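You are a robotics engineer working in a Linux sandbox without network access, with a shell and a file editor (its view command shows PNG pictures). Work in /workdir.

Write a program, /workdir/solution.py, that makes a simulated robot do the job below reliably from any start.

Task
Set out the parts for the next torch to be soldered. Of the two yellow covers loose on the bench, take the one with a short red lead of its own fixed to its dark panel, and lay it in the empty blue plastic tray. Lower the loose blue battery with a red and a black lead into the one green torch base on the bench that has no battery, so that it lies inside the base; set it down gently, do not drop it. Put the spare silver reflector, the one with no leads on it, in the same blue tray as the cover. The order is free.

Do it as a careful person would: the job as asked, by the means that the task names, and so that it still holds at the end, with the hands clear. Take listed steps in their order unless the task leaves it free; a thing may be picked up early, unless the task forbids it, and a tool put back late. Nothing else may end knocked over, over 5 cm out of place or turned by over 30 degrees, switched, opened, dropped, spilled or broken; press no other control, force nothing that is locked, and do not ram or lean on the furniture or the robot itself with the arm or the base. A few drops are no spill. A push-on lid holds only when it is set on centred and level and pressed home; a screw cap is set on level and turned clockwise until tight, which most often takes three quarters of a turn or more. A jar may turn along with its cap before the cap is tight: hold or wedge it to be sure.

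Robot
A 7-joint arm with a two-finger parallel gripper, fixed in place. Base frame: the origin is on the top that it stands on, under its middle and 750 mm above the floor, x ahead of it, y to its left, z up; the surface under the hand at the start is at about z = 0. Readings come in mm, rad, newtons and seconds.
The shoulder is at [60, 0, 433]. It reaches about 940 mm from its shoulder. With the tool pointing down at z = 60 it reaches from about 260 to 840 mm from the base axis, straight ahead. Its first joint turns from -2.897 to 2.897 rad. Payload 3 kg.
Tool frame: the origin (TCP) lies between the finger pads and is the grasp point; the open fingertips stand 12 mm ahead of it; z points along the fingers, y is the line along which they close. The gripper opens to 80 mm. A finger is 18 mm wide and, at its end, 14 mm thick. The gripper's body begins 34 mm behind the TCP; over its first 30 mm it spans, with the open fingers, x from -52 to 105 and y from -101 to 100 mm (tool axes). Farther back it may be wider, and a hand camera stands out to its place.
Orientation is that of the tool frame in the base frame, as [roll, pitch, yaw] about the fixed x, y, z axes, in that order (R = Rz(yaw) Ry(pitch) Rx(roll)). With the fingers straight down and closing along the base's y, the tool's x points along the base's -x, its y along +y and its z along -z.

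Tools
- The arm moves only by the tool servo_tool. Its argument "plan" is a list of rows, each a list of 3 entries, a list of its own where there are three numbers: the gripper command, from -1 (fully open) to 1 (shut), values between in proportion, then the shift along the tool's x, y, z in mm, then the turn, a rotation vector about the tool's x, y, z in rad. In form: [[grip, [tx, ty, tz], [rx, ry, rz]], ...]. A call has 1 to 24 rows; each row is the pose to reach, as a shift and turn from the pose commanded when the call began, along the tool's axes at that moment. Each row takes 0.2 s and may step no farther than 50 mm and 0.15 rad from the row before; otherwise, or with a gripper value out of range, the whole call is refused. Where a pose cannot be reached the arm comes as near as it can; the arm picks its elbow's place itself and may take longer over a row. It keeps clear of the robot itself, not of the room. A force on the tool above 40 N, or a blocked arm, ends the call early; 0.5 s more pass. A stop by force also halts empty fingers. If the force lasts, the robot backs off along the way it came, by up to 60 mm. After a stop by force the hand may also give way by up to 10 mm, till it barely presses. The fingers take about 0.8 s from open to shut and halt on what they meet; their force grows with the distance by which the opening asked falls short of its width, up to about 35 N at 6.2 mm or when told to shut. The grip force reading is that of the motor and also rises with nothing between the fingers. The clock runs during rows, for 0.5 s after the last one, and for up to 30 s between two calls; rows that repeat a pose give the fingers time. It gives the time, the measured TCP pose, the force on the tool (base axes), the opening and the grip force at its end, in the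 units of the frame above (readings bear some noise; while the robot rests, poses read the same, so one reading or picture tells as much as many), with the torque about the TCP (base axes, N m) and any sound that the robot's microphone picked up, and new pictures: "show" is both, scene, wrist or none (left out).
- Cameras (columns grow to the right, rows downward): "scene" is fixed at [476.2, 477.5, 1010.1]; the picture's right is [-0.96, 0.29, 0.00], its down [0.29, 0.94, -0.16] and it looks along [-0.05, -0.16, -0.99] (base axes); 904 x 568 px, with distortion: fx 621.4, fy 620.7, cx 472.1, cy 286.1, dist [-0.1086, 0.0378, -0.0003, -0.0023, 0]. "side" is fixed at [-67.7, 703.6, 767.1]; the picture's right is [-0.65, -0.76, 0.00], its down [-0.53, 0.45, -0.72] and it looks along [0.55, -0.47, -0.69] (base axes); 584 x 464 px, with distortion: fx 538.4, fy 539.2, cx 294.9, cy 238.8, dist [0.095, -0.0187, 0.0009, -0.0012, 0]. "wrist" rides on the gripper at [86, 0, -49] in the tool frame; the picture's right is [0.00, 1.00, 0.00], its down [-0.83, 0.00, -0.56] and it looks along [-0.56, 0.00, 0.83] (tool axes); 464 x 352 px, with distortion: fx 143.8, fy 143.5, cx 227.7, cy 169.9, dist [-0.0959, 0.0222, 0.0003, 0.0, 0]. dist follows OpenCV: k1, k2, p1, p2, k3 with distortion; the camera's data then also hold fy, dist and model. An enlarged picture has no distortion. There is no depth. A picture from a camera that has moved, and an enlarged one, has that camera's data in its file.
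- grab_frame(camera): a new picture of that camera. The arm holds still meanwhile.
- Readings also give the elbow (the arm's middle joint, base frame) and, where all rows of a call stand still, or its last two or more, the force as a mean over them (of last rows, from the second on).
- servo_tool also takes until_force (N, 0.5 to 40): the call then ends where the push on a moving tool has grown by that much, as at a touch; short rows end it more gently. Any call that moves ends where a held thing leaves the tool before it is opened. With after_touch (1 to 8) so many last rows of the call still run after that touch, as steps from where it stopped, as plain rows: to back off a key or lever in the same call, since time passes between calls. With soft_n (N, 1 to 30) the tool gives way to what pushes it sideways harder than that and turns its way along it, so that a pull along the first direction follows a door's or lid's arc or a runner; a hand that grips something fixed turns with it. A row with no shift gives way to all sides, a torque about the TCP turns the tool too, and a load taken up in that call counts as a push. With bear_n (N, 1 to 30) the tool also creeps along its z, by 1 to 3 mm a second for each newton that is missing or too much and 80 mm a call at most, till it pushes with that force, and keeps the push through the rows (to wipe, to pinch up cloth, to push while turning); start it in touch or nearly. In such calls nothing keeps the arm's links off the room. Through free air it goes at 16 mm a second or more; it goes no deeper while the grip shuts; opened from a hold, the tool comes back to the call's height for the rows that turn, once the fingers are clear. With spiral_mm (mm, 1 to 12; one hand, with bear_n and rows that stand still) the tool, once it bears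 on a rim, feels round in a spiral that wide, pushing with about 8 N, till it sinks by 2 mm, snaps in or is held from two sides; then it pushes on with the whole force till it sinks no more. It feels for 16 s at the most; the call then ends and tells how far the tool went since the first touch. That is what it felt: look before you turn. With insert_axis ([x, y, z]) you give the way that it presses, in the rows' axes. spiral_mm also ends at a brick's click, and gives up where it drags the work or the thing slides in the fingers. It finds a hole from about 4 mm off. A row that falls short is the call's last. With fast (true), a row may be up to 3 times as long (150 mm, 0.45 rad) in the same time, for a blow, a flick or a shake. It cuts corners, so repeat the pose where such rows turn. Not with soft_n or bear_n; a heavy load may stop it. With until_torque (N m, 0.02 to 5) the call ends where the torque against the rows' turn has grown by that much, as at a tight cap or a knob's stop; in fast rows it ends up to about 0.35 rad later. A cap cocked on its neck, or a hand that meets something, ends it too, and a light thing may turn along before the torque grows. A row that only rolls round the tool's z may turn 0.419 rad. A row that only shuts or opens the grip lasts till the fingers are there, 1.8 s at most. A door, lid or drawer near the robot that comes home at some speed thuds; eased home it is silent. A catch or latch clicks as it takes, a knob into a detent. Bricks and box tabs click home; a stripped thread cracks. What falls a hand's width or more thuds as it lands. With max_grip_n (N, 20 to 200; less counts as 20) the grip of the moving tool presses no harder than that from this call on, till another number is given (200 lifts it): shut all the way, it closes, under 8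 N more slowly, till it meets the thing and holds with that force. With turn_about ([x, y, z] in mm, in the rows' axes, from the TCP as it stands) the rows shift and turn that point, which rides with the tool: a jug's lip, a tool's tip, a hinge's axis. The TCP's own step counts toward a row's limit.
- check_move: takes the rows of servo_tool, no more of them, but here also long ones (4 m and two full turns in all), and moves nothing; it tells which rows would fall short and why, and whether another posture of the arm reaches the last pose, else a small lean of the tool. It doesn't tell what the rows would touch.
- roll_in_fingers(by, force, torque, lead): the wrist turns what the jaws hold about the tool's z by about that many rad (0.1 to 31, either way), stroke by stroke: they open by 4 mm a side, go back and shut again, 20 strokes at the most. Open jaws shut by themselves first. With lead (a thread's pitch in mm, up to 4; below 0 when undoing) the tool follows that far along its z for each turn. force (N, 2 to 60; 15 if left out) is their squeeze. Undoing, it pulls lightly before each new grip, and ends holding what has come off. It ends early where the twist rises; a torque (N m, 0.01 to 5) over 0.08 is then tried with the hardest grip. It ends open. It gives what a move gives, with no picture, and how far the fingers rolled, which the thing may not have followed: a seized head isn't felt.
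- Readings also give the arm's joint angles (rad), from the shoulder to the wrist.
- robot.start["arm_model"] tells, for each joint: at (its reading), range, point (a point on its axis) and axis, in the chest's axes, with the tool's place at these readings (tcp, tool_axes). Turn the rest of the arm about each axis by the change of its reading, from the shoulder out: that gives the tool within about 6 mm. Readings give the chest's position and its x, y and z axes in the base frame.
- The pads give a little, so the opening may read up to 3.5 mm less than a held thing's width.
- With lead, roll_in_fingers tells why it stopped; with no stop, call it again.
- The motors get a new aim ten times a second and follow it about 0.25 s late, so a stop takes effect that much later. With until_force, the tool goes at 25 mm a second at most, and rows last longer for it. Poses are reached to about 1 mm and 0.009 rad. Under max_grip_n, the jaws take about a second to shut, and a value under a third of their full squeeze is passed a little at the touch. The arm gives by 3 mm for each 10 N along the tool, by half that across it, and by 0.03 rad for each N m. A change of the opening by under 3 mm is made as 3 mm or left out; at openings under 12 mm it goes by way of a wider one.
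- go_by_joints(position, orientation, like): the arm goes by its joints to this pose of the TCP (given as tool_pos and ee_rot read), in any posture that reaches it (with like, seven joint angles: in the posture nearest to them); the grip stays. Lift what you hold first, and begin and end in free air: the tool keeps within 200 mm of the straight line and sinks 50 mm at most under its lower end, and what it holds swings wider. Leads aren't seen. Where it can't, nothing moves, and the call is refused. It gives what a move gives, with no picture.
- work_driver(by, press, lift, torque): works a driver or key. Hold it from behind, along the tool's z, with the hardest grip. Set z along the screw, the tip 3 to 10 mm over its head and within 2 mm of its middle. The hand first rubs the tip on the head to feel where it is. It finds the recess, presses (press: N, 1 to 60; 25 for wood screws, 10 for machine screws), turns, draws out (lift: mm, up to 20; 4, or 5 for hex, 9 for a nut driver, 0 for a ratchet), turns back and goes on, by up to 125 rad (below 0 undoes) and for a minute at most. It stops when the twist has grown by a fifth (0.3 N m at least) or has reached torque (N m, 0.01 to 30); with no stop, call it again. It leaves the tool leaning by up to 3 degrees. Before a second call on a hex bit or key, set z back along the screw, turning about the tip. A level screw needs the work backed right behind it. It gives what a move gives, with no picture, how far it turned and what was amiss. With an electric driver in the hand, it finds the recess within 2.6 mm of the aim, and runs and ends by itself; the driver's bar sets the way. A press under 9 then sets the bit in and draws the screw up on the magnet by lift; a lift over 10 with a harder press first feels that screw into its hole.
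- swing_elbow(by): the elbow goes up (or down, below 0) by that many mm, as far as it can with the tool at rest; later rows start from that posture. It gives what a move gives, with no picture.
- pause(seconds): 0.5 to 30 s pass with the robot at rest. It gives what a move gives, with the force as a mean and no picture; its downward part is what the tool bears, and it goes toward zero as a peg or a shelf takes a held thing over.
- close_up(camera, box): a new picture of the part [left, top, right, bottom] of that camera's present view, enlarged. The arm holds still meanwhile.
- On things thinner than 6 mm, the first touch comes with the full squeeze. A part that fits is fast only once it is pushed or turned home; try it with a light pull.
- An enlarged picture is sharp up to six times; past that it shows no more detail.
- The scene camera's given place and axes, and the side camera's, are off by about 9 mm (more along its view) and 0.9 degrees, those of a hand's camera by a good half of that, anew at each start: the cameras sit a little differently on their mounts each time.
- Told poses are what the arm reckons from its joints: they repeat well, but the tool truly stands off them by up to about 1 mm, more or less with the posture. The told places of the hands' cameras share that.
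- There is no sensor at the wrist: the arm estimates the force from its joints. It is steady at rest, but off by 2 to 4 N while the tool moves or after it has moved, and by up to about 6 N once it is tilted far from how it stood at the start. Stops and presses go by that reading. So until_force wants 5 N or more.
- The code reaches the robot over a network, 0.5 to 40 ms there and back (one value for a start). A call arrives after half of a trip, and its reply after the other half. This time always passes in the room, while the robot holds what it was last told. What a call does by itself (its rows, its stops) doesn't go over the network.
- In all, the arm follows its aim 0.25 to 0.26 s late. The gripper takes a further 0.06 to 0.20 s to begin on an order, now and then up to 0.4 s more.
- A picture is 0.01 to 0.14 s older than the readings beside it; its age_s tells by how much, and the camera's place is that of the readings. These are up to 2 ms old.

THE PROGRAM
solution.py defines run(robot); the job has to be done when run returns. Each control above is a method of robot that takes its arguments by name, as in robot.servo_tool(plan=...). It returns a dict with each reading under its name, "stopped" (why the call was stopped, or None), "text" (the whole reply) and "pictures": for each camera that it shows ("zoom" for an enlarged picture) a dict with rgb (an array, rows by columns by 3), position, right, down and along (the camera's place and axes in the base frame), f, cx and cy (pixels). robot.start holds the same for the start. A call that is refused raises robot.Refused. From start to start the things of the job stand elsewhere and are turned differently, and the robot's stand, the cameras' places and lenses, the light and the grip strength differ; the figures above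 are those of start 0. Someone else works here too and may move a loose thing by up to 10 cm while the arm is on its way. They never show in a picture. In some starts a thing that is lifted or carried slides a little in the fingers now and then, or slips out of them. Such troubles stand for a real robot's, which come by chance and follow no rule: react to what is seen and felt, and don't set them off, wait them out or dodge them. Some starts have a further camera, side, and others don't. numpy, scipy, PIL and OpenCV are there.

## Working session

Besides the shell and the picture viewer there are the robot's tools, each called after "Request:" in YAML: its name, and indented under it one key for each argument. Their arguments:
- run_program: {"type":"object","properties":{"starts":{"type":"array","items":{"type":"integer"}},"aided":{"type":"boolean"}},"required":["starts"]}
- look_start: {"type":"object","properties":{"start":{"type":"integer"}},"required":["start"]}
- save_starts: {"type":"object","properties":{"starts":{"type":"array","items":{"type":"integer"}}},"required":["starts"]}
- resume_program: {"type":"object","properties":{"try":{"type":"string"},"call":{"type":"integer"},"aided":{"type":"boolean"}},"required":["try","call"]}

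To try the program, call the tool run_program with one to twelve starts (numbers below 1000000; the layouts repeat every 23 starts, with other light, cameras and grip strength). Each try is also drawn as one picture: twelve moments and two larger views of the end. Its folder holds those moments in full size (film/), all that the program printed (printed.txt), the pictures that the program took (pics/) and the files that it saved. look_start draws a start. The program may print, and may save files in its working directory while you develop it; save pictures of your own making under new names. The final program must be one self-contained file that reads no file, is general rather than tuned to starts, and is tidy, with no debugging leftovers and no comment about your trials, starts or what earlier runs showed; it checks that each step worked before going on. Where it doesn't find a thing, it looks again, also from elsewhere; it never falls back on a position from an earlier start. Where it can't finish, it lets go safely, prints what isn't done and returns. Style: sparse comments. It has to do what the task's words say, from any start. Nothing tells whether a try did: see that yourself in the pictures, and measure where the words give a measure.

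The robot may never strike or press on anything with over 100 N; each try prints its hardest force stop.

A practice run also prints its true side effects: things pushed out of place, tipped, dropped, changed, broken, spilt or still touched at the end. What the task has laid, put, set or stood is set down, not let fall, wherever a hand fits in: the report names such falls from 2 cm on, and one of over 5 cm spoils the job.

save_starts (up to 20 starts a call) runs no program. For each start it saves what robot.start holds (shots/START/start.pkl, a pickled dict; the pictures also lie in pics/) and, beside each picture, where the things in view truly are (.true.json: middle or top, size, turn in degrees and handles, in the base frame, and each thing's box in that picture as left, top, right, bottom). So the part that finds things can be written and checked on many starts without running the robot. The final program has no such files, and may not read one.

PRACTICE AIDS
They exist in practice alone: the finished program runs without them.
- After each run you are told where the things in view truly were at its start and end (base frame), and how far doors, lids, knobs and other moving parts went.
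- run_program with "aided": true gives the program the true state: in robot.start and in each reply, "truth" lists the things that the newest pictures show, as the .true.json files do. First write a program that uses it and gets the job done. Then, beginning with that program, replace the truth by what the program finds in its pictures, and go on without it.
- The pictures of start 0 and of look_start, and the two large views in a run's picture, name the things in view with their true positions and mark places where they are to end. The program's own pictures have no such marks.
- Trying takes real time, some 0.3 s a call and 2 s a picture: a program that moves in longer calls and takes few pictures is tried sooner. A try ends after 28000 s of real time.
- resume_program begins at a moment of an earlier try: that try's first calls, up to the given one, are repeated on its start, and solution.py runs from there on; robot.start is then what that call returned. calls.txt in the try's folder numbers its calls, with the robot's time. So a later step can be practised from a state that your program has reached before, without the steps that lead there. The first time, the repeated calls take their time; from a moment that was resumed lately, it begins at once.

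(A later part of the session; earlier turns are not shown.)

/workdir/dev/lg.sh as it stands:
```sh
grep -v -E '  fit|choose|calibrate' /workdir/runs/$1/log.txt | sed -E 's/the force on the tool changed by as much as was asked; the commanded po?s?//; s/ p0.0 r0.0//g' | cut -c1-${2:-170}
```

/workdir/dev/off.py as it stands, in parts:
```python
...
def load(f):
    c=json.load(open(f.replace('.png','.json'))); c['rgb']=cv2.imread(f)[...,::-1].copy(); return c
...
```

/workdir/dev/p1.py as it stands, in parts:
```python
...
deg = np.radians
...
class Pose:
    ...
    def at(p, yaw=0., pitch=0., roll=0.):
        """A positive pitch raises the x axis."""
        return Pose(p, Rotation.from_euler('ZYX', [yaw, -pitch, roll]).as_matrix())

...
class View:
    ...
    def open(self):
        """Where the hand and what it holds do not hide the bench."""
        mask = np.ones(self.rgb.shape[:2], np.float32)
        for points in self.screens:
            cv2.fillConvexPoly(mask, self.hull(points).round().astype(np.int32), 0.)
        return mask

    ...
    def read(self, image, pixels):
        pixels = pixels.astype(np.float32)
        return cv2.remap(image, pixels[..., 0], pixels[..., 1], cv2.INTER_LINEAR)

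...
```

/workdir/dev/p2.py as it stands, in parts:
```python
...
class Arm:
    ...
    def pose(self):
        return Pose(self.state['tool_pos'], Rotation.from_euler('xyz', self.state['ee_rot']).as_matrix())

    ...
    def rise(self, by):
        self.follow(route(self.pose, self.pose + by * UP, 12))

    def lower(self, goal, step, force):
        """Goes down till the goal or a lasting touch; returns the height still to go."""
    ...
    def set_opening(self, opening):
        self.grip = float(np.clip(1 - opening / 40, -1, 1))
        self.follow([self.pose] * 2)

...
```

```bash
cd /workdir; sh dev/lg.sh 019_start112 200
```

```text
  5   7.0  look_over [314.8, 265.0, 0.0] -> . [0.2, 0.4, 0.5, 2.4, -0.3, 0.7, 0.2]
  6   7.0  examine tray <305.8 259.0 0.0 y0.0> -> <306.2 258.7 0.0 y0.4> | None
  8  11.4  look_over [764.8, 343.0, 0.0] -> . [0.3, 1.1, 0.5, 1.1, -0.8, 1.1, -1.3]
  9  11.4  examine cover <758.8 331.0 0.0 y-10.0> -> None | None
 10  11.4  examine cover <872.8 319.0 0.0 y180.0> -> None | None
 11  11.4  examine cover <833.8 376.0 0.0 y-110.0> -> None | None
 14  15.5  look_over [659.8, 550.0, 0.0] -> . [0.7, 1.1, 0.2, 1.1, -0.6, 0.9, -1.7]
 15  15.5  examine cover <653.8 538.0 0.0 y-10.0> -> <653.3 537.9 0.0 y-5.7 p-0.0 r-0.0> | None
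 15  15.5    options ((4.36 [130.2, 0.0, -8.0] 777.83) (4.36 [310.2, -0.0, 8.0] 777.83))
 16  15.5   check would fall short: row 3, 4, 5 (row 3: the arm is stretched; short by 8.0 mm and 0.192 rad; another posture of the arm reaches the last pose)
 20  19.4  confirm cover -> True | <653.1 537.3 0.0 y-5.9 p-0.0 r-0.0>
 22  22.7  lower <618.2 540.9 20.8 y-5.9 p-0.0 r-172.0> 4 6 -> -0.25 [-0.8, -1.0, -0.5] 54.00 [0.5, 1.4, 0.4, 0.9, -0.4, 0.8, -2.2]
 25  25.4  check_hold -> None slide [-0.1, 0.3, -1.4] [-2.9, 0.2, 0.1] w 38.40 z 60.10
 25  25.4    options ((0.53 [139.8, -0.2, 10.9] 371.32) (3.48 [136.0, -0.2, 10.9] 394.18))
 29  32.0  check_hold -> None slide [-0.0, 0.6, -1.6] [-4.5, 0.3, -0.3] w 38.40 z 62.60
 30  32.0  confirm tray -> True | <305.9 258.4 0.0 y0.4>
 32  35.2   lower <340.9 242.2 32.5 y-179.8 p-0.4 r-167.5> 4 6 -> -0.46 [-0.9, 0.7, -0.3] 38.40 [1.2, 0.7, -0.3, 2.5, 0.4, 0.1, 0.5]
 33  38.4    stop stopped in row 13:  [341.0, 242.7, 22.2] [0.5, 1.5, -1.6] 38.30
 34  39.4    stop stopped in row 3:  [340.9, 242.9, 22.2] [0.2, 1.2, -0.3] 38.30
 34  39.4   lower <340.9 242.2 16.5 y-179.8 p-0.4 r-167.5> 1 5 -> 5.74 [0.2, 1.2, -0.3] 38.30 [1.2, 0.7, -0.3, 2.5, 0.4, 0.1, 0.5]
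 36  42.1  set_down <306.0 241.4 3.0 y-179.6> -> None
 36  42.1 into_tray cover -> False
 39  45.3  look_over [305.9, 258.4, 0.0] -> . [1.2, 0.3, -0.5, 2.5, 0.5, 0.6, 0.2]
 40  45.3  examine tray <305.9 261.4 0.0 y0.0> -> <305.8 260.8 0.0 y0.5> | <305.9 258.4 0.0 y0.4>
 41  45.3  look_over [305.9, 242.1, 3.0] -> . [1.2, 0.3, -0.5, 2.5, 0.5, 0.6, 0.2]
 42  45.3  examine cover <302.9 242.1 0.0 y180.0> -> <305.4 243.5 0.0 y-179.4 p-0.0 r-0.0> | <305.9 242.1 3.0 y-179.7 p0.4 r0.2>
 42  45.3 into_tray cover -> True
 44  47.9  look_over [354.8, 382.0, 26.6] -> . [1.2, 0.5, -0.4, 2.1, 0.5, 0.8, 0.3]
 45  47.9  examine reflector <348.8 376.0 26.6 y0.0 p90.0 r0.0> -> <348.3 376.7 26.6 y69.5 p90.0 r-69.5> | None
 45  47.9    options ((0.04 [232.4, 0.0, -0.0] 474.34) (0.04 [217.4, 0.0, -0.0] 474.34))
 49  53.5  confirm reflector -> True | <348.0 376.6 26.6 y74.0 p90.0 r-74.0>
 51  56.8  lower <348.0 376.6 25.1 y-75.0 p0.0 r180.0> 4 6 -> 0.20 [-0.2, 0.0, -0.1] 64.00 [1.0, 0.7, -0.0, 2.3, 0.2, 0.1, -1.0]
 54  59.8  check_hold -> None slide [-0.8, 0.4, 1.1] [0.1, -0.2, 0.0] w 44.50 z 65.40
 54  59.8    options ((0.43 [225.1, 0.2, -0.1] 407.56) (0.44 [218.5, 0.2, -0.1] 367.51))
 57  61.7  check_hold -> None slide [-1.0, 0.6, 1.1] [0.1, -0.3, -0.0] w 44.50 z 68.50
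 58  61.7  confirm tray -> True | <305.6 261.1 0.0 y0.5>
 60  64.9   lower <346.0 290.4 39.2 y-89.5 p0.3 r179.9> 4 6 -> -0.06 [-0.6, -0.5, -0.5] 44.50 [0.8, 0.7, 0.0, 2.5, 0.2, -0.0, -1.0]
 61  68.2    stop stopped in row 14:  [346.5, 290.8, 27.9] [0.4, 0.4, -0.4] 44.50
 62  69.5    stop stopped in row 4:  [346.0, 290.7, 27.9] [0.1, 0.3, 0.8] 44.50
 62  69.5   lower <346.0 290.4 23.2 y-89.5 p0.3 r179.9> 1 5 -> 4.74 [0.1, 0.3, 0.8] 44.50 [0.8, 0.7, 0.0, 2.5, 0.2, -0.1, -1.0]
 64  72.1  set_down <345.4 291.5 29.6 y-14.5 p90.0 r0.0> -> None
 64  72.1 into_tray reflector -> False
 67  75.2  look_over [305.6, 261.1, 0.0] -> . [1.3, 0.3, -0.3, 2.5, -0.1, 0.6, -0.5]
 68  75.2  examine tray <305.6 261.1 0.0 y0.0> -> <306.6 260.2 0.0 y0.4> | <305.6 261.1 0.0 y0.5>
 70  76.9  look_over [345.4, 291.7, 28.3] -> . [1.2, 0.4, -0.3, 2.4, -0.1, 0.6, -0.6]
 71  76.9  examine reflector <347.4 289.7 26.6 y0.0 p90.0 r0.0> -> <345.9 290.4 26.6 y162.3 p90.0 r-162.3> | <345.4 291.7 28.3 y40.4 p89.9 r-55.1>
 71  76.9 into_tray reflector -> True
 73  80.2  look_over [530.8, 346.0, 0.0] -> . [1.0, 0.8, -0.3, 1.7, 0.0, 1.0, -0.7]
 74  80.2  examine base <521.8 337.0 0.0 y100.0> -> <521.4 336.8 0.0 y96.4> | None
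 76  84.5  look_over [742.8, 492.0, 9.0] -> . [0.7, 1.1, -0.0, 1.2, -0.3, 0.8, -2.1]
 77  84.5  examine battery <730.8 480.0 9.0 y20.0> -> <731.1 480.4 9.0 y18.8> | None
 77  84.5    options ((6.06 [342.6, 20.0, 0.0] 797.58) (6.64 [342.6, 28.0, 0.0] 797.58))
 81  88.5  confirm battery -> True | <731.0 480.4 9.0 y18.8>
 83  91.8  lower <703.5 471.0 17.4 y18.8 p20.0 r-180.0> 4 6 -> -0.17 [-0.3, 0.1, -0.6] 31.60 [0.6, 1.4, 0.1, 1.0, -0.4, 0.4, -2.6]
 86  94.5  check_hold -> None slide [-1.3, 0.4, -0.2] [-0.0, 4.1, 0.1] w 16.90 z 57.30
 87  94.5    options ((1.16 [122.7, 15.9, 0.0] 509.75) (1.27 [122.7, 15.9, 0.0] 509.75))
 88  94.5   check would fall short: row 9, 10 (row 9: joint 5, 6 at its end (1 is at the shoulder); short by 3.0 mm and 0.698 rad; another posture of the arm reaches the last pose)
 89  94.5   check would fall short: row 8, 9, 10 (row 8: joint 5, 6 at its end (1 is at the shoulder); short by 7.0 mm and 1.309 rad; another posture of the arm reaches the last pose)
 90  94.5   check would fall short: row 8, 9, 10 (row 8: joint 7 at its end (1 is at the shoulder); short by 8.0 mm and 1.396 rad; another posture of the arm reaches the last pose)
 93  99.0  check_hold -> None slide [-1.2, 0.4, -0.0] [-0.0, 3.3, 0.1] w 16.90 z 58.10
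 96 101.9   lower <287.4 442.0 29.3 y-30.3 p16.7 r-180.0> 4 6 -> 0.49 [-1.2, 0.8, -0.3] 16.90 [1.5, 0.8, -0.3, 2.2, -0.2, 0.2, -1.2]
 97 105.6    stop stopped in row 16:  [287.3, 442.5, 17.3] [-0.1, 0.6, 0.6] 16.90
 98 106.8    stop stopped in row 3:  [286.6, 441.7, 17.2] [-0.5, 0.5, -0.4] 16.90
 98 106.8   lower <287.4 442.0 13.3 y-30.3 p16.7 r-180.0> 1 5 -> 3.89 [-0.5, 0.5, -0.4] 16.90 [1.5, 0.8, -0.3, 2.2, -0.2, 0.2, -1.2]
100 109.5  set_down <310.8 427.9 9.0 y-30.4> -> None
100 109.5 into_base battery -> False
103 113.4  look_over [521.4, 336.8, 0.0] -> . [1.3, 0.6, -0.4, 2.1, -0.0, 0.6, -1.3]
104 113.4  examine base <521.4 339.8 0.0 y100.0> -> <521.6 337.1 0.0 y96.4> | <521.4 336.8 0.0 y96.4>
106 116.2  look_over [310.0, 427.7, 6.8] -> . [1.6, 0.4, -0.4, 2.3, -0.2, 0.5, -1.1]
107 116.2  examine battery <312.0 427.7 9.0 y150.0> -> <311.5 427.0 9.0 y-30.4> | <310.0 427.7 6.8 y-30.2 p-0.1 r0.0>
107 116.2    options ((0.00 [180.1, -0.0, 0.0] 495.60) (0.76 [360.1, 0.0, -0.0] 495.60))
111 121.2  confirm battery -> True | <311.4 427.1 9.0 y-30.4 p-0.0 r0.0>
113 124.6  lower <311.4 427.1 24.5 y-120.4 p-0.0 r180.0> 4 6 -> -0.20 [-0.2, 0.3, 0.2] 79.40 [1.3, 0.8, -0.2, 2.2, 0.7, 0.2, -0.5]
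116 127.7  check_hold -> None slide [-1.6, 0.4, 1.6] [-0.6, -0.0, -0.8] w 63.80 z 64.80
118 132.5  check_hold -> None slide [-2.2, 0.5, 1.3] [-0.6, -0.0, -0.9] w 63.80 z 69.50
119 132.5  confirm base -> True | <521.6 337.9 0.0 y96.4 p0.0 r-0.0>
121 135.7   lower <531.7 303.6 40.8 y5.5 p-0.1 r-175.4> 4 6 -> 0.53 [-0.9, 0.5, -0.7] 63.80 [0.4, 0.8, 0.2, 2.1, -0.2, 0.2, -2.6]
122 138.6   lower <531.7 303.6 30.8 y5.5 p-0.1 r-175.4> 1 12 -> 0.03 [-1.2, -0.8, 1.0] 63.80 [0.4, 0.8, 0.2, 2.1, -0.2, 0.2, -2.6]
124 141.3  set_down <529.4 304.2 14.0 y96.4 p4.0 r-0.0> -> None
124 141.3 into_base battery -> False
127 144.8  look_over [521.6, 337.9, 0.0] -> . [1.0, 0.5, -0.3, 2.3, -0.4, 0.3, -1.6]
128 144.8  examine base <527.6 328.9 0.0 y90.0> -> <527.5 326.1 0.0 y95.3> | <521.6 337.9 0.0 y96.4 p0.0 r-0.0>
129 144.8  look_over [529.2, 304.2, 14.0] -> . [1.0, 0.5, -0.3, 2.3, -0.4, 0.3, -1.6]
130 144.8  examine battery <535.2 292.2 9.0 y100.0> -> <534.3 292.0 9.0 y95.1 p0.0 r-0.0> | <529.2 304.2 14.0 y96.2 p3.6 r-0.1>
130 144.8     options ((0.00 [333.7, -0.0, -0.0] 557.01) (0.00 [153.7, -0.0, -0.0] 557.01))
134 149.2   confirm base -> True | <527.6 326.9 0.0 y95.3 p0.0 r-0.0>
135 151.5   lower <534.3 292.0 49.0 y5.3 p-0.0 r180.0> 4 6 -> -0.40 [0.0, 0.1, 0.3] 0.00 [0.4, 0.8, 0.1, 2.1, -0.2, 0.3, -2.5]
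136 155.9    stop stopped in row 19:  [534.2, 292.2, 36.6] [-1.2, -0.3, 0.4] 0.00
137 157.7    stop stopped in row 6:  [534.7, 292.2, 36.5] [-0.5, 0.1, -0.1] 0.00
137 157.7   lower <534.3 292.0 30.0 y5.3 p-0.0 r180.0> 1 12 -> 6.50 [-0.5, 0.1, -0.1] 0.00 [0.4, 0.8, 0.1, 2.1, -0.2, 0.3, -2.5]
138 159.0  press_home <534.3 292.0 9.0 y95.1 p0.0 r-0.0> -> True
138 159.0 into_base battery -> False
141 163.0  look_over [527.6, 326.9, 0.0] -> . [1.0, 0.4, -0.3, 2.3, -0.4, 0.3, -1.6]
142 163.0  examine base <527.6 326.9 0.0 y100.0> -> <527.6 326.2 0.0 y95.3> | <527.6 326.9 0.0 y95.3 p0.0 r-0.0>
144 165.1  look_over [534.3, 292.0, 9.0] -> . [1.0, 0.5, -0.3, 2.2, -0.3, 0.4, -1.4]
145 165.1  examine battery <534.3 294.0 9.0 y100.0> -> <534.2 293.9 9.0 y95.2> | <534.3 292.0 9.0 y95.1 p0.0 r-0.0>
145 165.1 into_base battery -> True
147 167.6  look_over [306.6, 260.2, 0.0] -> . [1.4, 0.2, -0.3, 2.7, -0.4, 0.4, -0.7]
148 167.6  examine tray <306.6 260.2 0.0 y0.0> -> <306.3 260.3 0.0 y0.4> | <306.6 260.2 0.0 y0.4>
149 167.6  look_over [305.4, 243.5, 0.0] -> . [1.4, 0.2, -0.3, 2.7, -0.4, 0.4, -0.7]
150 167.6  examine cover <305.4 243.5 0.0 y180.0> -> <306.3 243.2 0.0 y-179.7 p-0.0 r-0.0> | <305.4 243.5 0.0 y-179.4 p-0.0 r-0.0>
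150 167.6 into_tray cover -> True
152 169.8  look_over [345.9, 290.4, 26.6] -> . [1.3, 0.3, -0.3, 2.4, -0.2, 0.6, -0.7]
153 169.8  examine reflector <345.9 290.4 26.6 y0.0 p90.0 r0.0> -> <345.6 290.3 26.6 y-179.7 p90.0 r179.7> | <345.9 290.4 26.6 y162.3 p90.0 r-162.3>
153 169.8 into_tray reflector -> True
153 169.8 into_base battery -> True
153 169.8 !! All three parts are in place.
```

View /workdir/runs/019_start112/film.png

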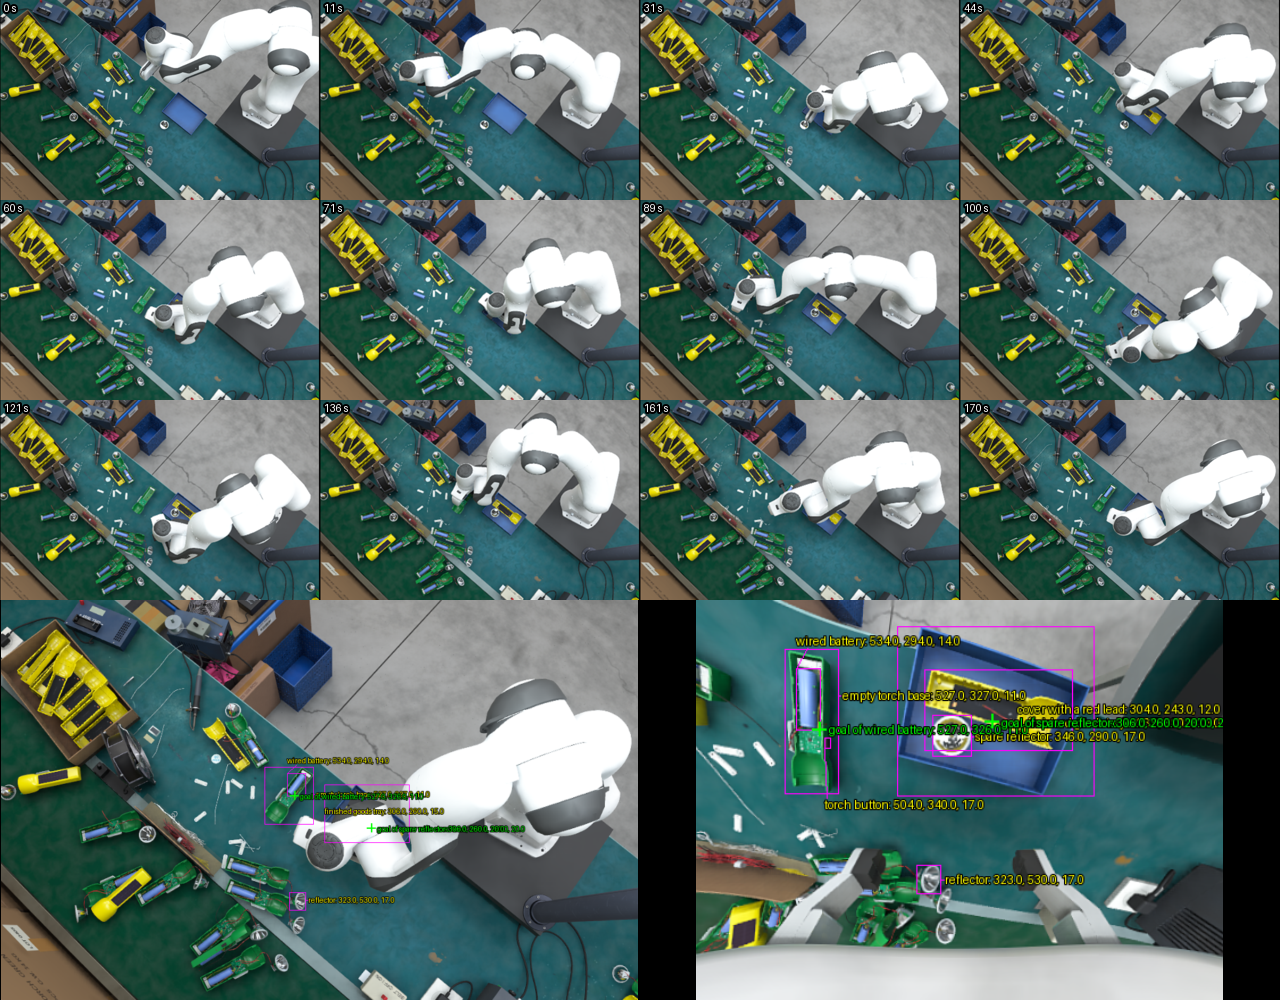

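```bash
cd /workdir; sed -n '118,128p' runs/019_start112/calls.txt | cut -c1-400; cat dev/exp5.py; ls runs/019_start112 runs/019_start112/pics | head -70
```

```text
118 132.5 s close_up
119 132.6 s close_up
120 133.6 s servo_tool
121 135.7 s servo_tool
122 138.6 s servo_tool
123 139.8 s servo_tool
124 141.3 s servo_tool
125 143.6 s servo_tool
126 144.8 s servo_tool
127 144.8 s grab_frame
128 144.9 s close_up
def print(*a): open('log.txt','a').write(' '.join(map(str,a))+'\n')
def run(robot):
    robot.start.setdefault('pictures',{}); robot.start['pictures'].setdefault('wrist',None)
    A=Arm(robot); T={}; A.grip=1.
    def truth(cam='wrist'):
        r=robot.grab_frame(camera=cam)
        for t in r['truth']:
            if 'yaw' in t: T[t['name']]=t
        return [(T[n]['centre'],T[n]['yaw'],T[n]['tilt']) for n in ('wired battery','empty torch base')]
    def down(p,R,step=1.,f=5):
        P=A.path(p,R,step)[:24]
        A.s=robot.servo_tool(plan=A.rows(P),until_force=f)
        print('   down',bool(A.s['stopped']),np.round(A.pose()[0]-p,1),A.s['ft_force'],A.s['ft_torque'],A.s['width'],truth())
    Z=np.array([0,0,1.]); b=np.array([602,327,0]); by=D(-1)
    R=orient(by-np.pi/2,0,D(4)); q=b+(-34.3)*unit(by)-3.5*unit(by+np.pi/2)+Z*13.7; p=q-16*R[:,2]
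    A.move(p+Z*17,R); A.move(p+Z*17,R); A.move(p+Z*10,R)
    for k in range(12):
        A.s=robot.servo_tool(plan=[[1,[0,0,1.2],[0,0,0]]]*3)
        print(k,np.round(A.pose()[0]-p,1),A.s['ft_force'],A.s['ft_torque'],A.s['width'],A.s['stopped'],truth() if k%2 else '')
        if A.s['ft_force'][2]>24: break
    A.setgrip(69); print(truth()); A.move(p+Z*60,R); print(truth())
    robot.close_up(camera='wrist',box=[150,80,310,200])
runs/019_start112:
calls.txt
film
film.png
log.txt
map015.png
map025.png
map045.png
map054.png
map077.png
map087.png
map107.png
map130.png
pics
printed.txt
solution.py

runs/019_start112/pics:
000_scene.json
000_scene.png
000_side.json
000_side.png
000_wrist.json
000_wrist.png
002_scene.json
002_scene.png
004_zoom.json
004_zoom.png
005_wrist.json
005_wrist.png
006_zoom.json
006_zoom.png
009_wrist.json
009_wrist.png
010_zoom.json
010_zoom.png
011_zoom.json
011_zoom.png
012_zoom.json
012_zoom.png
015_wrist.json
015_wrist.png
016_zoom.json
016_zoom.png
022_zoom.json
022_zoom.png
028_zoom.json
028_zoom.png
033_zoom.json
033_zoom.png
034_zoom.json
034_zoom.png
045_wrist.json
045_wrist.png
046_zoom.json
046_zoom.png
047_wrist.json
047_wrist.png
048_zoom.json
048_zoom.png
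050_wrist.json
050_wrist.png
051_zoom.json
051_zoom.png
056_zoom.json
056_zoom.png
063_zoom.json
063_zoom.png
066_zoom.json
066_zoom.png
```

```bash
cd /workdir; cat > dev/exp6.py <<'E'

def print(*a): open('log.txt','a').write(' '.join(map(str,a))+'\n')
def run(robot):
    robot.start.setdefault('joint angles',[0]*7)
    arm=Arm(robot); arm.grip=1.; T={}
    def truth(tag):
        r=robot.grab_frame(camera='wrist')
        for t in r['truth']:
            if 'yaw' in t: T[t['name']]=t
        print(tag,np.round(arm.pose.p,1),arm.state['ft_force'],arm.width,[(T[n]['centre'],T[n]['yaw'],T[n]['tilt']) for n in ('wired battery','empty torch base')])
        robot.close_up(camera='side',box=[130,90,330,250])
    truth('start')
    tool=Pose.at([531.7,303.6,30.8],deg(5.5),deg(-.1),deg(-175.4))
    arm.lower(tool,1,12); truth('down')
    arm.set_opening(min(arm.width+5,80)); truth('open')
    arm.rise(50); truth('up')
E
cat dev/p1.py dev/p2.py dev/p3.py dev/exp6.py > solution.py
```

```text
(no output)
```

Request:
resume_program:
  try: "019_start112"
  call: 121
  aided: true

```text
start 112: the program ran to its end; ended at 141 s after 11 calls; force stops 0; side effects: none; picture: runs/020_start112/film.png
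truly, at the start (base frame, mm): cover with a red lead middle [654.0, 537.0, 10.0], turned -5.0 degrees; finished goods tray middle [306.0, 258.0, 15.0], turned -89.0 degrees; wired battery middle [731.0, 480.0, 9.0], turned 19.0 degrees; empty torch base middle [521.0, 338.0, 11.0], turned 97.0 degrees; spare reflector middle [348.0, 376.0, 14.0], turned -12.0 degrees; battery clip middle [518.0, 302.0, 14.0], slid to -0.0 (shut 0.0, open 2.0); black lead middle [671.0, 307.0, 27.0], turned to -0.0 degrees (shut 0.0, open 360.0); black lead middle [601.0, 350.0, 9.0], turned to -0.0 degrees (shut 0.0, open 360.0); torch base with white tape middle [722.0, 285.0, 11.0], turned -17.0 degrees; led strip middle [616.0, 386.0, 1.0], turned -50.0 degrees; torch button middle [743.0, 302.0, 17.0], slid to -0.0 (shut 0.0, open 2.0); led strip middle [667.0, 396.0, 1.0], turned 5.0 degrees; yellow torch cover middle [759.0, 332.0, 9.0], turned -12.0 degrees; led strip middle [679.0, 420.0, 1.0], turned -47.0 degrees; reflector lug middle [397.0, 490.0, 25.0], slid to -0.0 (shut 0.0, open 2.0); solder wire middle [697.0, 424.0, 1.0], turned to -0.0 degrees (shut 0.0, open 360.0)
truly, at the end (base frame, mm): cover with a red lead middle [304.0, 243.0, 12.0], turned -179.0 degrees; finished goods tray middle [306.0, 260.0, 15.0], turned -89.0 degrees; wired battery middle [534.0, 294.0, 14.0], turned 95.0 degrees; empty torch base middle [527.0, 328.0, 11.0], turned 95.0 degrees; spare reflector middle [346.0, 290.0, 17.0], turned -26.0 degrees; battery clip middle [523.0, 292.0, 14.0], slid to 0.8 (shut 0.0, open 2.0); black lead middle [601.0, 350.0, 9.0], turned to -0.0 degrees (shut 0.0, open 360.0); reflector lug middle [497.0, 401.0, 25.0], slid to -0.0 (shut 0.0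, open 2.0); black lead middle [632.0, 322.0, 19.0], turned to -0.0 degrees (shut 0.0, open 360.0); led strip middle [616.0, 386.0, 1.0], turned -50.0 degrees; black lead middle [671.0, 307.0, 27.0], turned to -0.0 degrees (shut 0.0, open 360.0); led strip middle [667.0, 396.0, 1.0], turned 5.0 degrees; torch base with white tape middle [722.0, 285.0, 11.0], turned -17.0 degrees; led strip middle [679.0, 420.0, 1.0], turned -47.0 degrees; solder wire middle [547.0, 499.0, 3.0], turned to -0.0 degrees (shut 0.0, open 360.0); solder wire middle [509.0, 502.0, 3.0], turned 0.0 degrees
truly, parts that move: battery clip slides from 0 (shut) to 2 (open) mm: -0 at the start, -0 to 1 on the way, 0.8 at the end; black lead turns from 0 (shut) to 360 (open) degrees: -0 at the start, -0 to -0 on the way, -0 at the end; black lead turns from 0 (shut) to 360 (open) degrees: -0 at the start, -0 to -0 on the way, -0 at the end; torch button slides from 0 (shut) to 2 (open) mm: -0 at the start, -0 to -0 on the way, -0 at the end; reflector lug slides from 0 (shut) to 2 (open) mm: -0 at the start, -0 to -0 on the way, -0 at the end; solder wire turns from 0 (shut) to 360 (open) degrees: -0 at the start, -0 to -0 on the way, -0 at the end; reflector lead turns from 0 (shut) to 360 (open) degrees: 0 at the start, 0 to 0 on the way, 0 at the end; reflector lead turns from 0 (shut) to 360 (open) degrees: -0 at the start, -0 to -0 on the way, -0 at the end
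```

```bash
cd /workdir; cat runs/020_start112/log.txt; ls runs/020_start112/pics; cat dev/mont.py
```

```text
start [531.8 303.7  41.5] [-0.9, 0.5, -0.7] 63.8 [([532.0, 304.0, 26.0], 96.0, 12), ([521.0, 338.0, 11.0], 97.0, 4)]
down [531.6 303.4  30.8] [-1.2, 0.1, 1.4] 63.8 [([531.0, 304.0, 15.0], 96.0, 12), ([524.0, 339.0, 11.0], 96.0, 5)]
open [532.1 304.4  30.9] [-1.1, -0.4, 0.4] 68.8 [([533.0, 303.0, 15.0], 95.0, 11), ([526.0, 337.0, 11.0], 95.0, 5)]
up [532.5 303.2  80.1] [-1.1, -1.3, -1.4] 68.8 [([534.0, 294.0, 14.0], 95.0, 9), ([527.0, 328.0, 11.0], 95.0, 4)]
145_wrist.json
145_wrist.png
146_zoom.json
146_zoom.png
148_wrist.json
148_wrist.png
149_zoom.json
149_zoom.png
151_wrist.json
151_wrist.png
152_zoom.json
152_zoom.png
154_wrist.json
154_wrist.png
155_zoom.json
155_zoom.png
import sys,cv2,numpy as np
def mont(ims,cols,w=None,out='/workdir/dev/m.png',labels=None):
    ims=[cv2.imread(i) if isinstance(i,str) else i for i in ims]
    w=w or max(i.shape[1] for i in ims)
    ims=[cv2.resize(i,(w,int(i.shape[0]*w/i.shape[1])),interpolation=cv2.INTER_AREA if w<i.shape[1] else cv2.INTER_CUBIC) for i in ims]
    h=max(i.shape[0] for i in ims)
    rows=(len(ims)+cols-1)//cols
    M=np.zeros((rows*h,cols*w,3),np.uint8)
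    for k,i in enumerate(ims):
        if i.ndim==2: i=cv2.cvtColor(i,cv2.COLOR_GRAY2BGR)
        if labels: i=i.copy(); cv2.putText(i,str(labels[k]),(3,14),0,.5,(255,255,255),2);cv2.putText(i,str(labels[k]),(3,14),0,.5,(0,0,200),1)
        M[k//cols*h:k//cols*h+i.shape[0],k%cols*w:k%cols*w+w]=i
    cv2.imwrite(out,M)
if __name__=='__main__':
    mont(sys.argv[3:],int(sys.argv[1]),int(sys.argv[2]))
```

```bash
cd /workdir; python3 - <<'E'
s=open('dev/exp6.py').read()
s=s.replace("robot.close_up(camera='side',box=[130,90,330,250])","robot.close_up(camera='wrist',box=[130,150,330,300])")
s=s.replace("    arm.rise(50); truth('up')","    for k in range(8): arm.rise(3 if k<4 else 8); truth('up')")
open('dev/exp6.py','w').write(s)
E
cat dev/p1.py dev/p2.py dev/p3.py dev/exp6.py > solution.py
```

```text
(no output)
```

Request:
resume_program:
  try: "019_start112"
  call: 121
  aided: true

```text
start 112: the program ran to its end; ended at 146 s after 32 calls; force stops 0; side effects: none; picture: runs/021_start112/film.png
truly, at the start (base frame, mm): cover with a red lead middle [654.0, 537.0, 10.0], turned -5.0 degrees; finished goods tray middle [306.0, 258.0, 15.0], turned -89.0 degrees; wired battery middle [731.0, 480.0, 9.0], turned 19.0 degrees; empty torch base middle [521.0, 338.0, 11.0], turned 97.0 degrees; spare reflector middle [348.0, 376.0, 14.0], turned -12.0 degrees; battery clip middle [518.0, 302.0, 14.0], slid to -0.0 (shut 0.0, open 2.0); black lead middle [671.0, 307.0, 27.0], turned to -0.0 degrees (shut 0.0, open 360.0); black lead middle [601.0, 350.0, 9.0], turned to -0.0 degrees (shut 0.0, open 360.0); torch base with white tape middle [722.0, 285.0, 11.0], turned -17.0 degrees; led strip middle [616.0, 386.0, 1.0], turned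 -50.0 degrees; torch button middle [743.0, 302.0, 17.0], slid to -0.0 (shut 0.0, open 2.0); led strip middle [667.0, 396.0, 1.0], turned 5.0 degrees; yellow torch cover middle [759.0, 332.0, 9.0], turned -12.0 degrees; led strip middle [679.0, 420.0, 1.0], turned -47.0 degrees; reflector lug middle [397.0, 490.0, 25.0], slid to -0.0 (shut 0.0, open 2.0); solder wire middle [697.0, 424.0, 1.0], turned to -0.0 degrees (shut 0.0, open 360.0)
truly, at the end (base frame, mm): cover with a red lead middle [304.0, 243.0, 12.0], turned -179.0 degrees; finished goods tray middle [306.0, 260.0, 15.0], turned -89.0 degrees; wired battery middle [534.0, 295.0, 14.0], turned 96.0 degrees; empty torch base middle [527.0, 329.0, 11.0], turned 96.0 degrees; spare reflector middle [346.0, 290.0, 17.0], turned -26.0 degrees; black lead middle [542.0, 338.0, 28.0], turned to -12.8 degrees (shut 0.0, open 360.0); black lead middle [536.0, 349.0, 35.0], turned to -1.6 degrees (shut 0.0, open 360.0); red lead middle [539.0, 331.0, 21.0], turned to 49.6 degrees (shut 0.0, open 360.0); battery clip middle [522.0, 293.0, 14.0], slid to 0.8 (shut 0.0, open 2.0); red lead middle [542.0, 341.0, 27.0], turned to -0.2 degrees (shut 0.0, open 360.0); black lead middle [542.0, 330.0, 19.0], turned to 66.6 degrees (shut 0.0, open 360.0); red lead middle [540.0, 351.0, 34.0], turned to -0.6 degrees (shut 0.0, open 360.0); black lead middle [601.0, 350.0, 9.0], turned to -0.0 degrees (shut 0.0, open 360.0); black lead middle [632.0, 322.0, 19.0], turned to -0.0 degrees (shut 0.0, open 360.0); reflector lug middle [496.0, 401.0, 25.0], slid to -0.0 (shut 0.0, open 2.0); led strip middle [616.0, 386.0, 1.0], turned -50.0 degrees
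truly, parts that move: battery clip slides from 0 (shut) to 2 (open) mm: -0 at the start, -0 to 1 on the way, 0.8 at the end; black lead turns from 0 (shut) to 360 (open) degrees: -0 at the start, -0 to -0 on the way, -0 at the end; black lead turns from 0 (shut) to 360 (open) degrees: -0 at the start, -0 to -0 on the way, -0 at the end; torch button slides from 0 (shut) to 2 (open) mm: -0 at the start, -0 to -0 on the way, -0 at the end; reflector lug slides from 0 (shut) to 2 (open) mm: -0 at the start, -0 to -0 on the way, -0 at the end; solder wire turns from 0 (shut) to 360 (open) degrees: -0 at the start, -0 to -0 on the way, -0 at the end; black lead turns from 0 (shut) to 360 (open) degrees: 30.3 at the start, 30.3 to 30.3 on the way, 30.3 at the end; black lead turns from 0 (shut) to 360 (open) degrees: -1.1 at the start, -1.1 to -1.1 on the way, -1.1 at the end
```

```bash
cd /workdir; cat runs/021_start112/log.txt; python3 dev/mont.py 4 400 $(ls runs/021_start112/pics/*zoom.png)
```

```text
start [531.8 303.7  41.5] [-0.9, 0.5, -0.7] 63.8 [([532.0, 304.0, 26.0], 96.0, 12), ([521.0, 338.0, 11.0], 97.0, 4)]
down [531.6 303.4  30.8] [-1.2, 0.1, 1.4] 63.8 [([531.0, 304.0, 15.0], 96.0, 12), ([524.0, 339.0, 11.0], 96.0, 5)]
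open [532.1 304.4  30.9] [-1.1, -0.5, 0.4] 68.8 [([533.0, 303.0, 15.0], 95.0, 11), ([526.0, 337.0, 11.0], 95.0, 5)]
up [532.2 303.   33.7] [-1.0, -1.2, -1.5] 68.8 [([532.0, 302.0, 17.0], 95.0, 11), ([526.0, 335.0, 12.0], 95.0, 4)]
up [532.2 303.2  37. ] [0.3, -0.6, -1.2] 68.8 [([533.0, 302.0, 19.0], 95.0, 10), ([526.0, 336.0, 13.0], 95.0, 3)]
up [531.9 303.   39.5] [0.5, -0.2, -0.6] 68.8 [([533.0, 302.0, 21.0], 95.0, 10), ([526.0, 335.0, 15.0], 95.0, 3)]
up [532.1 303.2  42.6] [0.3, 0.0, -1.5] 68.8 [([533.0, 302.0, 23.0], 95.0, 10), ([526.0, 335.0, 16.0], 95.0, 3)]
up [531.9 303.1  50.5] [-0.5, 1.1, -2.3] 68.8 [([532.0, 302.0, 28.0], 95.0, 11), ([525.0, 334.0, 20.0], 95.0, 5)]
up [531.8 303.6  58.3] [-1.3, -0.2, -0.5] 68.8 [([532.0, 302.0, 34.0], 96.0, 12), ([525.0, 334.0, 24.0], 96.0, 7)]
up [532.4 302.9  66.1] [-1.3, -0.4, 0.0] 68.8 [([533.0, 300.0, 39.0], 96.0, 12), ([526.0, 332.0, 28.0], 96.0, 9)]
up [532.1 302.7  74.2] [-1.0, -0.2, -1.5] 68.8 [([534.0, 295.0, 14.0], 96.0, 9), ([527.0, 329.0, 11.0], 96.0, 4)]
```

View /workdir/dev/m.png

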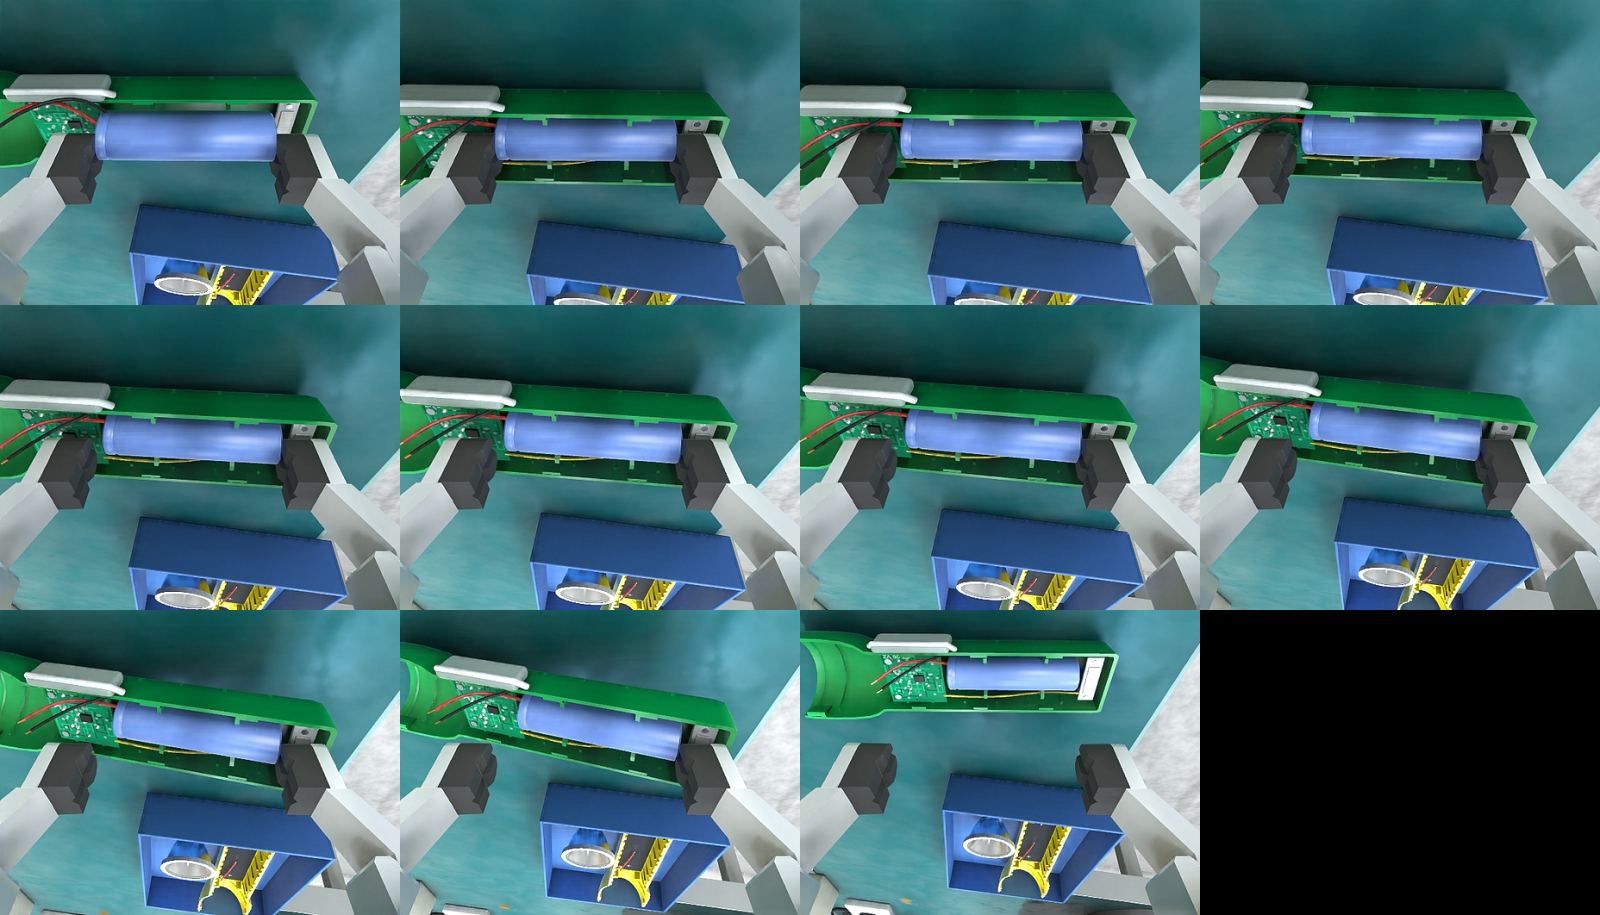

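```bash
cd /workdir
python3 - <<'E'
import json,glob
t=json.load(open(glob.glob('shots/0/pics/*scene.true.json')[0] if glob.glob('shots/0/pics/*scene.true.json') else glob.glob('shots/0/**/*.true.json',recursive=True)[0]))
t=t if isinstance(t,list) else t.get('things',t)
for x in t:
    if x['name'] in('empty torch base','wired battery','cover with a red lead','spare reflector','finished goods tray'): print(x)
E
cat > dev/exp6.py <<'E'

def print(*a): open('log.txt','a').write(' '.join(map(str,a))+'\n')
def run(robot):
    robot.start.setdefault('joint angles',[0]*7)
    arm=Arm(robot); arm.grip=1.; T={}
    def truth(tag):
        r=robot.grab_frame(camera='wrist')
        for t in r['truth']:
            if 'yaw' in t: T[t['name']]=t
        print(tag,np.round(arm.pose.p,1),arm.state['ft_force'],arm.width,[(T[n]['centre'],T[n]['yaw'],T[n]['tilt']) for n in ('wired battery','empty torch base')])
        robot.close_up(camera='wrist',box=[130,150,330,300])
    truth('start')
    for z in (38,36.5,35.3,34.3):
        tool=Pose.at([531.7,303.6,z],deg(5.5),deg(-.1),deg(-175.4))
        arm.lower(tool,1,12); truth('down')
    arm.set_opening(min(arm.width+5,80)); truth('open')
    arm.rise(10); truth('up')
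    arm.rise(40); truth('up')
E
cat dev/p1.py dev/p2.py dev/p3.py dev/exp6.py > solution.py
```

```text
{'name': 'cover with a red lead', 'centre': [654.0, 537.0, 10.0], 'size': [166.0, 54.0, 26.0], 'yaw': -5.0, 'tilt': 175, 'foot_top_z': [-10.0, 30.0], 'box': [324, 425, 431, 476]}
{'name': 'finished goods tray', 'centre': [306.0, 338.0, 15.0], 'size': [140.0, 200.0, 30.0], 'yaw': -99.0, 'tilt': 0, 'foot_top_z': [0.0, 30.0], 'box': [477, 217, 609, 318]}
{'name': 'wired battery', 'centre': [731.0, 480.0, 9.0], 'size': [65.0, 18.0, 18.0], 'yaw': 19.0, 'tilt': 11, 'foot_top_z': [-2.0, 20.0], 'box': [305, 412, 343, 445]}
{'name': 'empty torch base', 'centre': [531.0, 257.0, 11.0], 'size': [166.0, 54.0, 29.0], 'yaw': 128.0, 'tilt': 5, 'foot_top_z': [-12.0, 33.0], 'box': [353, 230, 449, 302]}
{'name': 'spare reflector', 'centre': [480.0, 399.0, 14.0], 'size': [46.0, 46.0, 28.0], 'yaw': -159.0, 'tilt': 0, 'foot_top_z': [0.0, 28.0], 'box': [441, 320, 469, 348]}
```

Request:
resume_program:
  try: "019_start112"
  call: 121
  aided: true

```text
start 112: the program ran to its end; ended at 144 s after 23 calls; force stops 0; side effects: none; picture: runs/022_start112/film.png
truly, at the start (base frame, mm): cover with a red lead middle [654.0, 537.0, 10.0], turned -5.0 degrees; finished goods tray middle [306.0, 258.0, 15.0], turned -89.0 degrees; wired battery middle [731.0, 480.0, 9.0], turned 19.0 degrees; empty torch base middle [521.0, 338.0, 11.0], turned 97.0 degrees; spare reflector middle [348.0, 376.0, 14.0], turned -12.0 degrees; battery clip middle [518.0, 302.0, 14.0], slid to -0.0 (shut 0.0, open 2.0); black lead middle [671.0, 307.0, 27.0], turned to -0.0 degrees (shut 0.0, open 360.0); black lead middle [601.0, 350.0, 9.0], turned to -0.0 degrees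 (shut 0.0, open 360.0); torch base with white tape middle [722.0, 285.0, 11.0], turned -17.0 degrees; led strip middle [616.0, 386.0, 1.0], turned -50.0 degrees; torch button middle [743.0, 302.0, 17.0], slid to -0.0 (shut 0.0, open 2.0); led strip middle [667.0, 396.0, 1.0], turned 5.0 degrees; yellow torch cover middle [759.0, 332.0, 9.0], turned -12.0 degrees; led strip middle [679.0, 420.0, 1.0], turned -47.0 degrees; reflector lug middle [397.0, 490.0, 25.0], slid to -0.0 (shut 0.0, open 2.0); solder wire middle [697.0, 424.0, 1.0], turned to -0.0 degrees (shut 0.0, open 360.0)
truly, at the end (base frame, mm): cover with a red lead middle [304.0, 243.0, 12.0], turned -179.0 degrees; finished goods tray middle [306.0, 260.0, 15.0], turned -89.0 degrees; wired battery middle [531.0, 294.0, 14.0], turned 97.0 degrees; empty torch base middle [524.0, 328.0, 11.0], turned 97.0 degrees; spare reflector middle [346.0, 290.0, 17.0], turned -26.0 degrees; black lead middle [538.0, 337.0, 28.0], turned to -4.8 degrees (shut 0.0, open 360.0); black lead middle [531.0, 347.0, 35.0], turned to -1.1 degrees (shut 0.0, open 360.0); red lead middle [536.0, 331.0, 21.0], turned to 45.6 degrees (shut 0.0, open 360.0); red lead middle [538.0, 341.0, 26.0], turned to 0.2 degrees (shut 0.0, open 360.0); black lead middle [539.0, 329.0, 19.0], turned to 64.2 degrees (shut 0.0, open 360.0); battery clip middle [520.0, 292.0, 14.0], slid to 0.8 (shut 0.0, open 2.0); red lead middle [535.0, 352.0, 33.0], turned to -0.6 degrees (shut 0.0, open 360.0); black lead middle [601.0, 350.0, 9.0], turned to -0.0 degrees (shut 0.0, open 360.0); reflector lug middle [492.0, 400.0, 25.0], slid to -0.0 (shut 0.0, open 2.0); black lead middle [632.0, 322.0, 19.0], turned to -0.0 degrees (shut 0.0, open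 360.0); led strip middle [616.0, 386.0, 1.0], turned -50.0 degrees
truly, parts that move: battery clip slides from 0 (shut) to 2 (open) mm: -0 at the start, -0 to 1.5 on the way, 0.8 at the end; black lead turns from 0 (shut) to 360 (open) degrees: -0 at the start, -0 to -0 on the way, -0 at the end; black lead turns from 0 (shut) to 360 (open) degrees: -0 at the start, -0 to -0 on the way, -0 at the end; torch button slides from 0 (shut) to 2 (open) mm: -0 at the start, -0 to -0 on the way, -0 at the end; reflector lug slides from 0 (shut) to 2 (open) mm: -0 at the start, -0 to -0 on the way, -0 at the end; solder wire turns from 0 (shut) to 360 (open) degrees: -0 at the start, -0 to -0 on the way, -0 at the end; black lead turns from 0 (shut) to 360 (open) degrees: 30.3 at the start, 30.3 to 30.3 on the way, 30.3 at the end; black lead turns from 0 (shut) to 360 (open) degrees: -1.1 at the start, -1.1 to -1.1 on the way, -1.1 at the end
```

```bash
cd /workdir; cat runs/022_start112/log.txt; python3 dev/mont.py 4 400 $(ls runs/022_start112/pics/*zoom.png)
```

```text
start [531.8 303.7  41.5] [-0.9, 0.5, -0.7] 63.8 [([532.0, 304.0, 26.0], 96.0, 12), ([521.0, 338.0, 11.0], 97.0, 4)]
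down [532.1 303.5  38.4] [-0.8, 0.6, 2.0] 63.8 [([532.0, 304.0, 23.0], 96.0, 12), ([522.0, 338.0, 12.0], 96.0, 8)]
down [531.4 303.6  37.6] [-1.0, -0.7, 4.9] 63.8 [([532.0, 304.0, 22.0], 96.0, 12), ([523.0, 338.0, 12.0], 96.0, 7)]
down [532.3 304.   36. ] [-1.3, -0.3, 5.2] 63.8 [([532.0, 305.0, 20.0], 96.0, 12), ([523.0, 339.0, 12.0], 96.0, 9)]
down [531.3 303.1  32.1] [-1.1, 1.0, 1.7] 63.8 [([531.0, 304.0, 16.0], 96.0, 12), ([524.0, 338.0, 12.0], 96.0, 7)]
open [531.2 302.8  32. ] [0.1, -0.2, 0.3] 68.8 [([531.0, 302.0, 16.0], 96.0, 11), ([524.0, 336.0, 12.0], 96.0, 6)]
up [531.4 303.3  41.9] [-0.4, -0.3, -1.4] 68.8 [([532.0, 302.0, 22.0], 96.0, 11), ([524.0, 335.0, 16.0], 96.0, 5)]
up [531.7 302.8  81.5] [-0.5, 0.9, -0.5] 68.8 [([531.0, 294.0, 14.0], 97.0, 7), ([524.0, 328.0, 11.0], 97.0, 4)]
```

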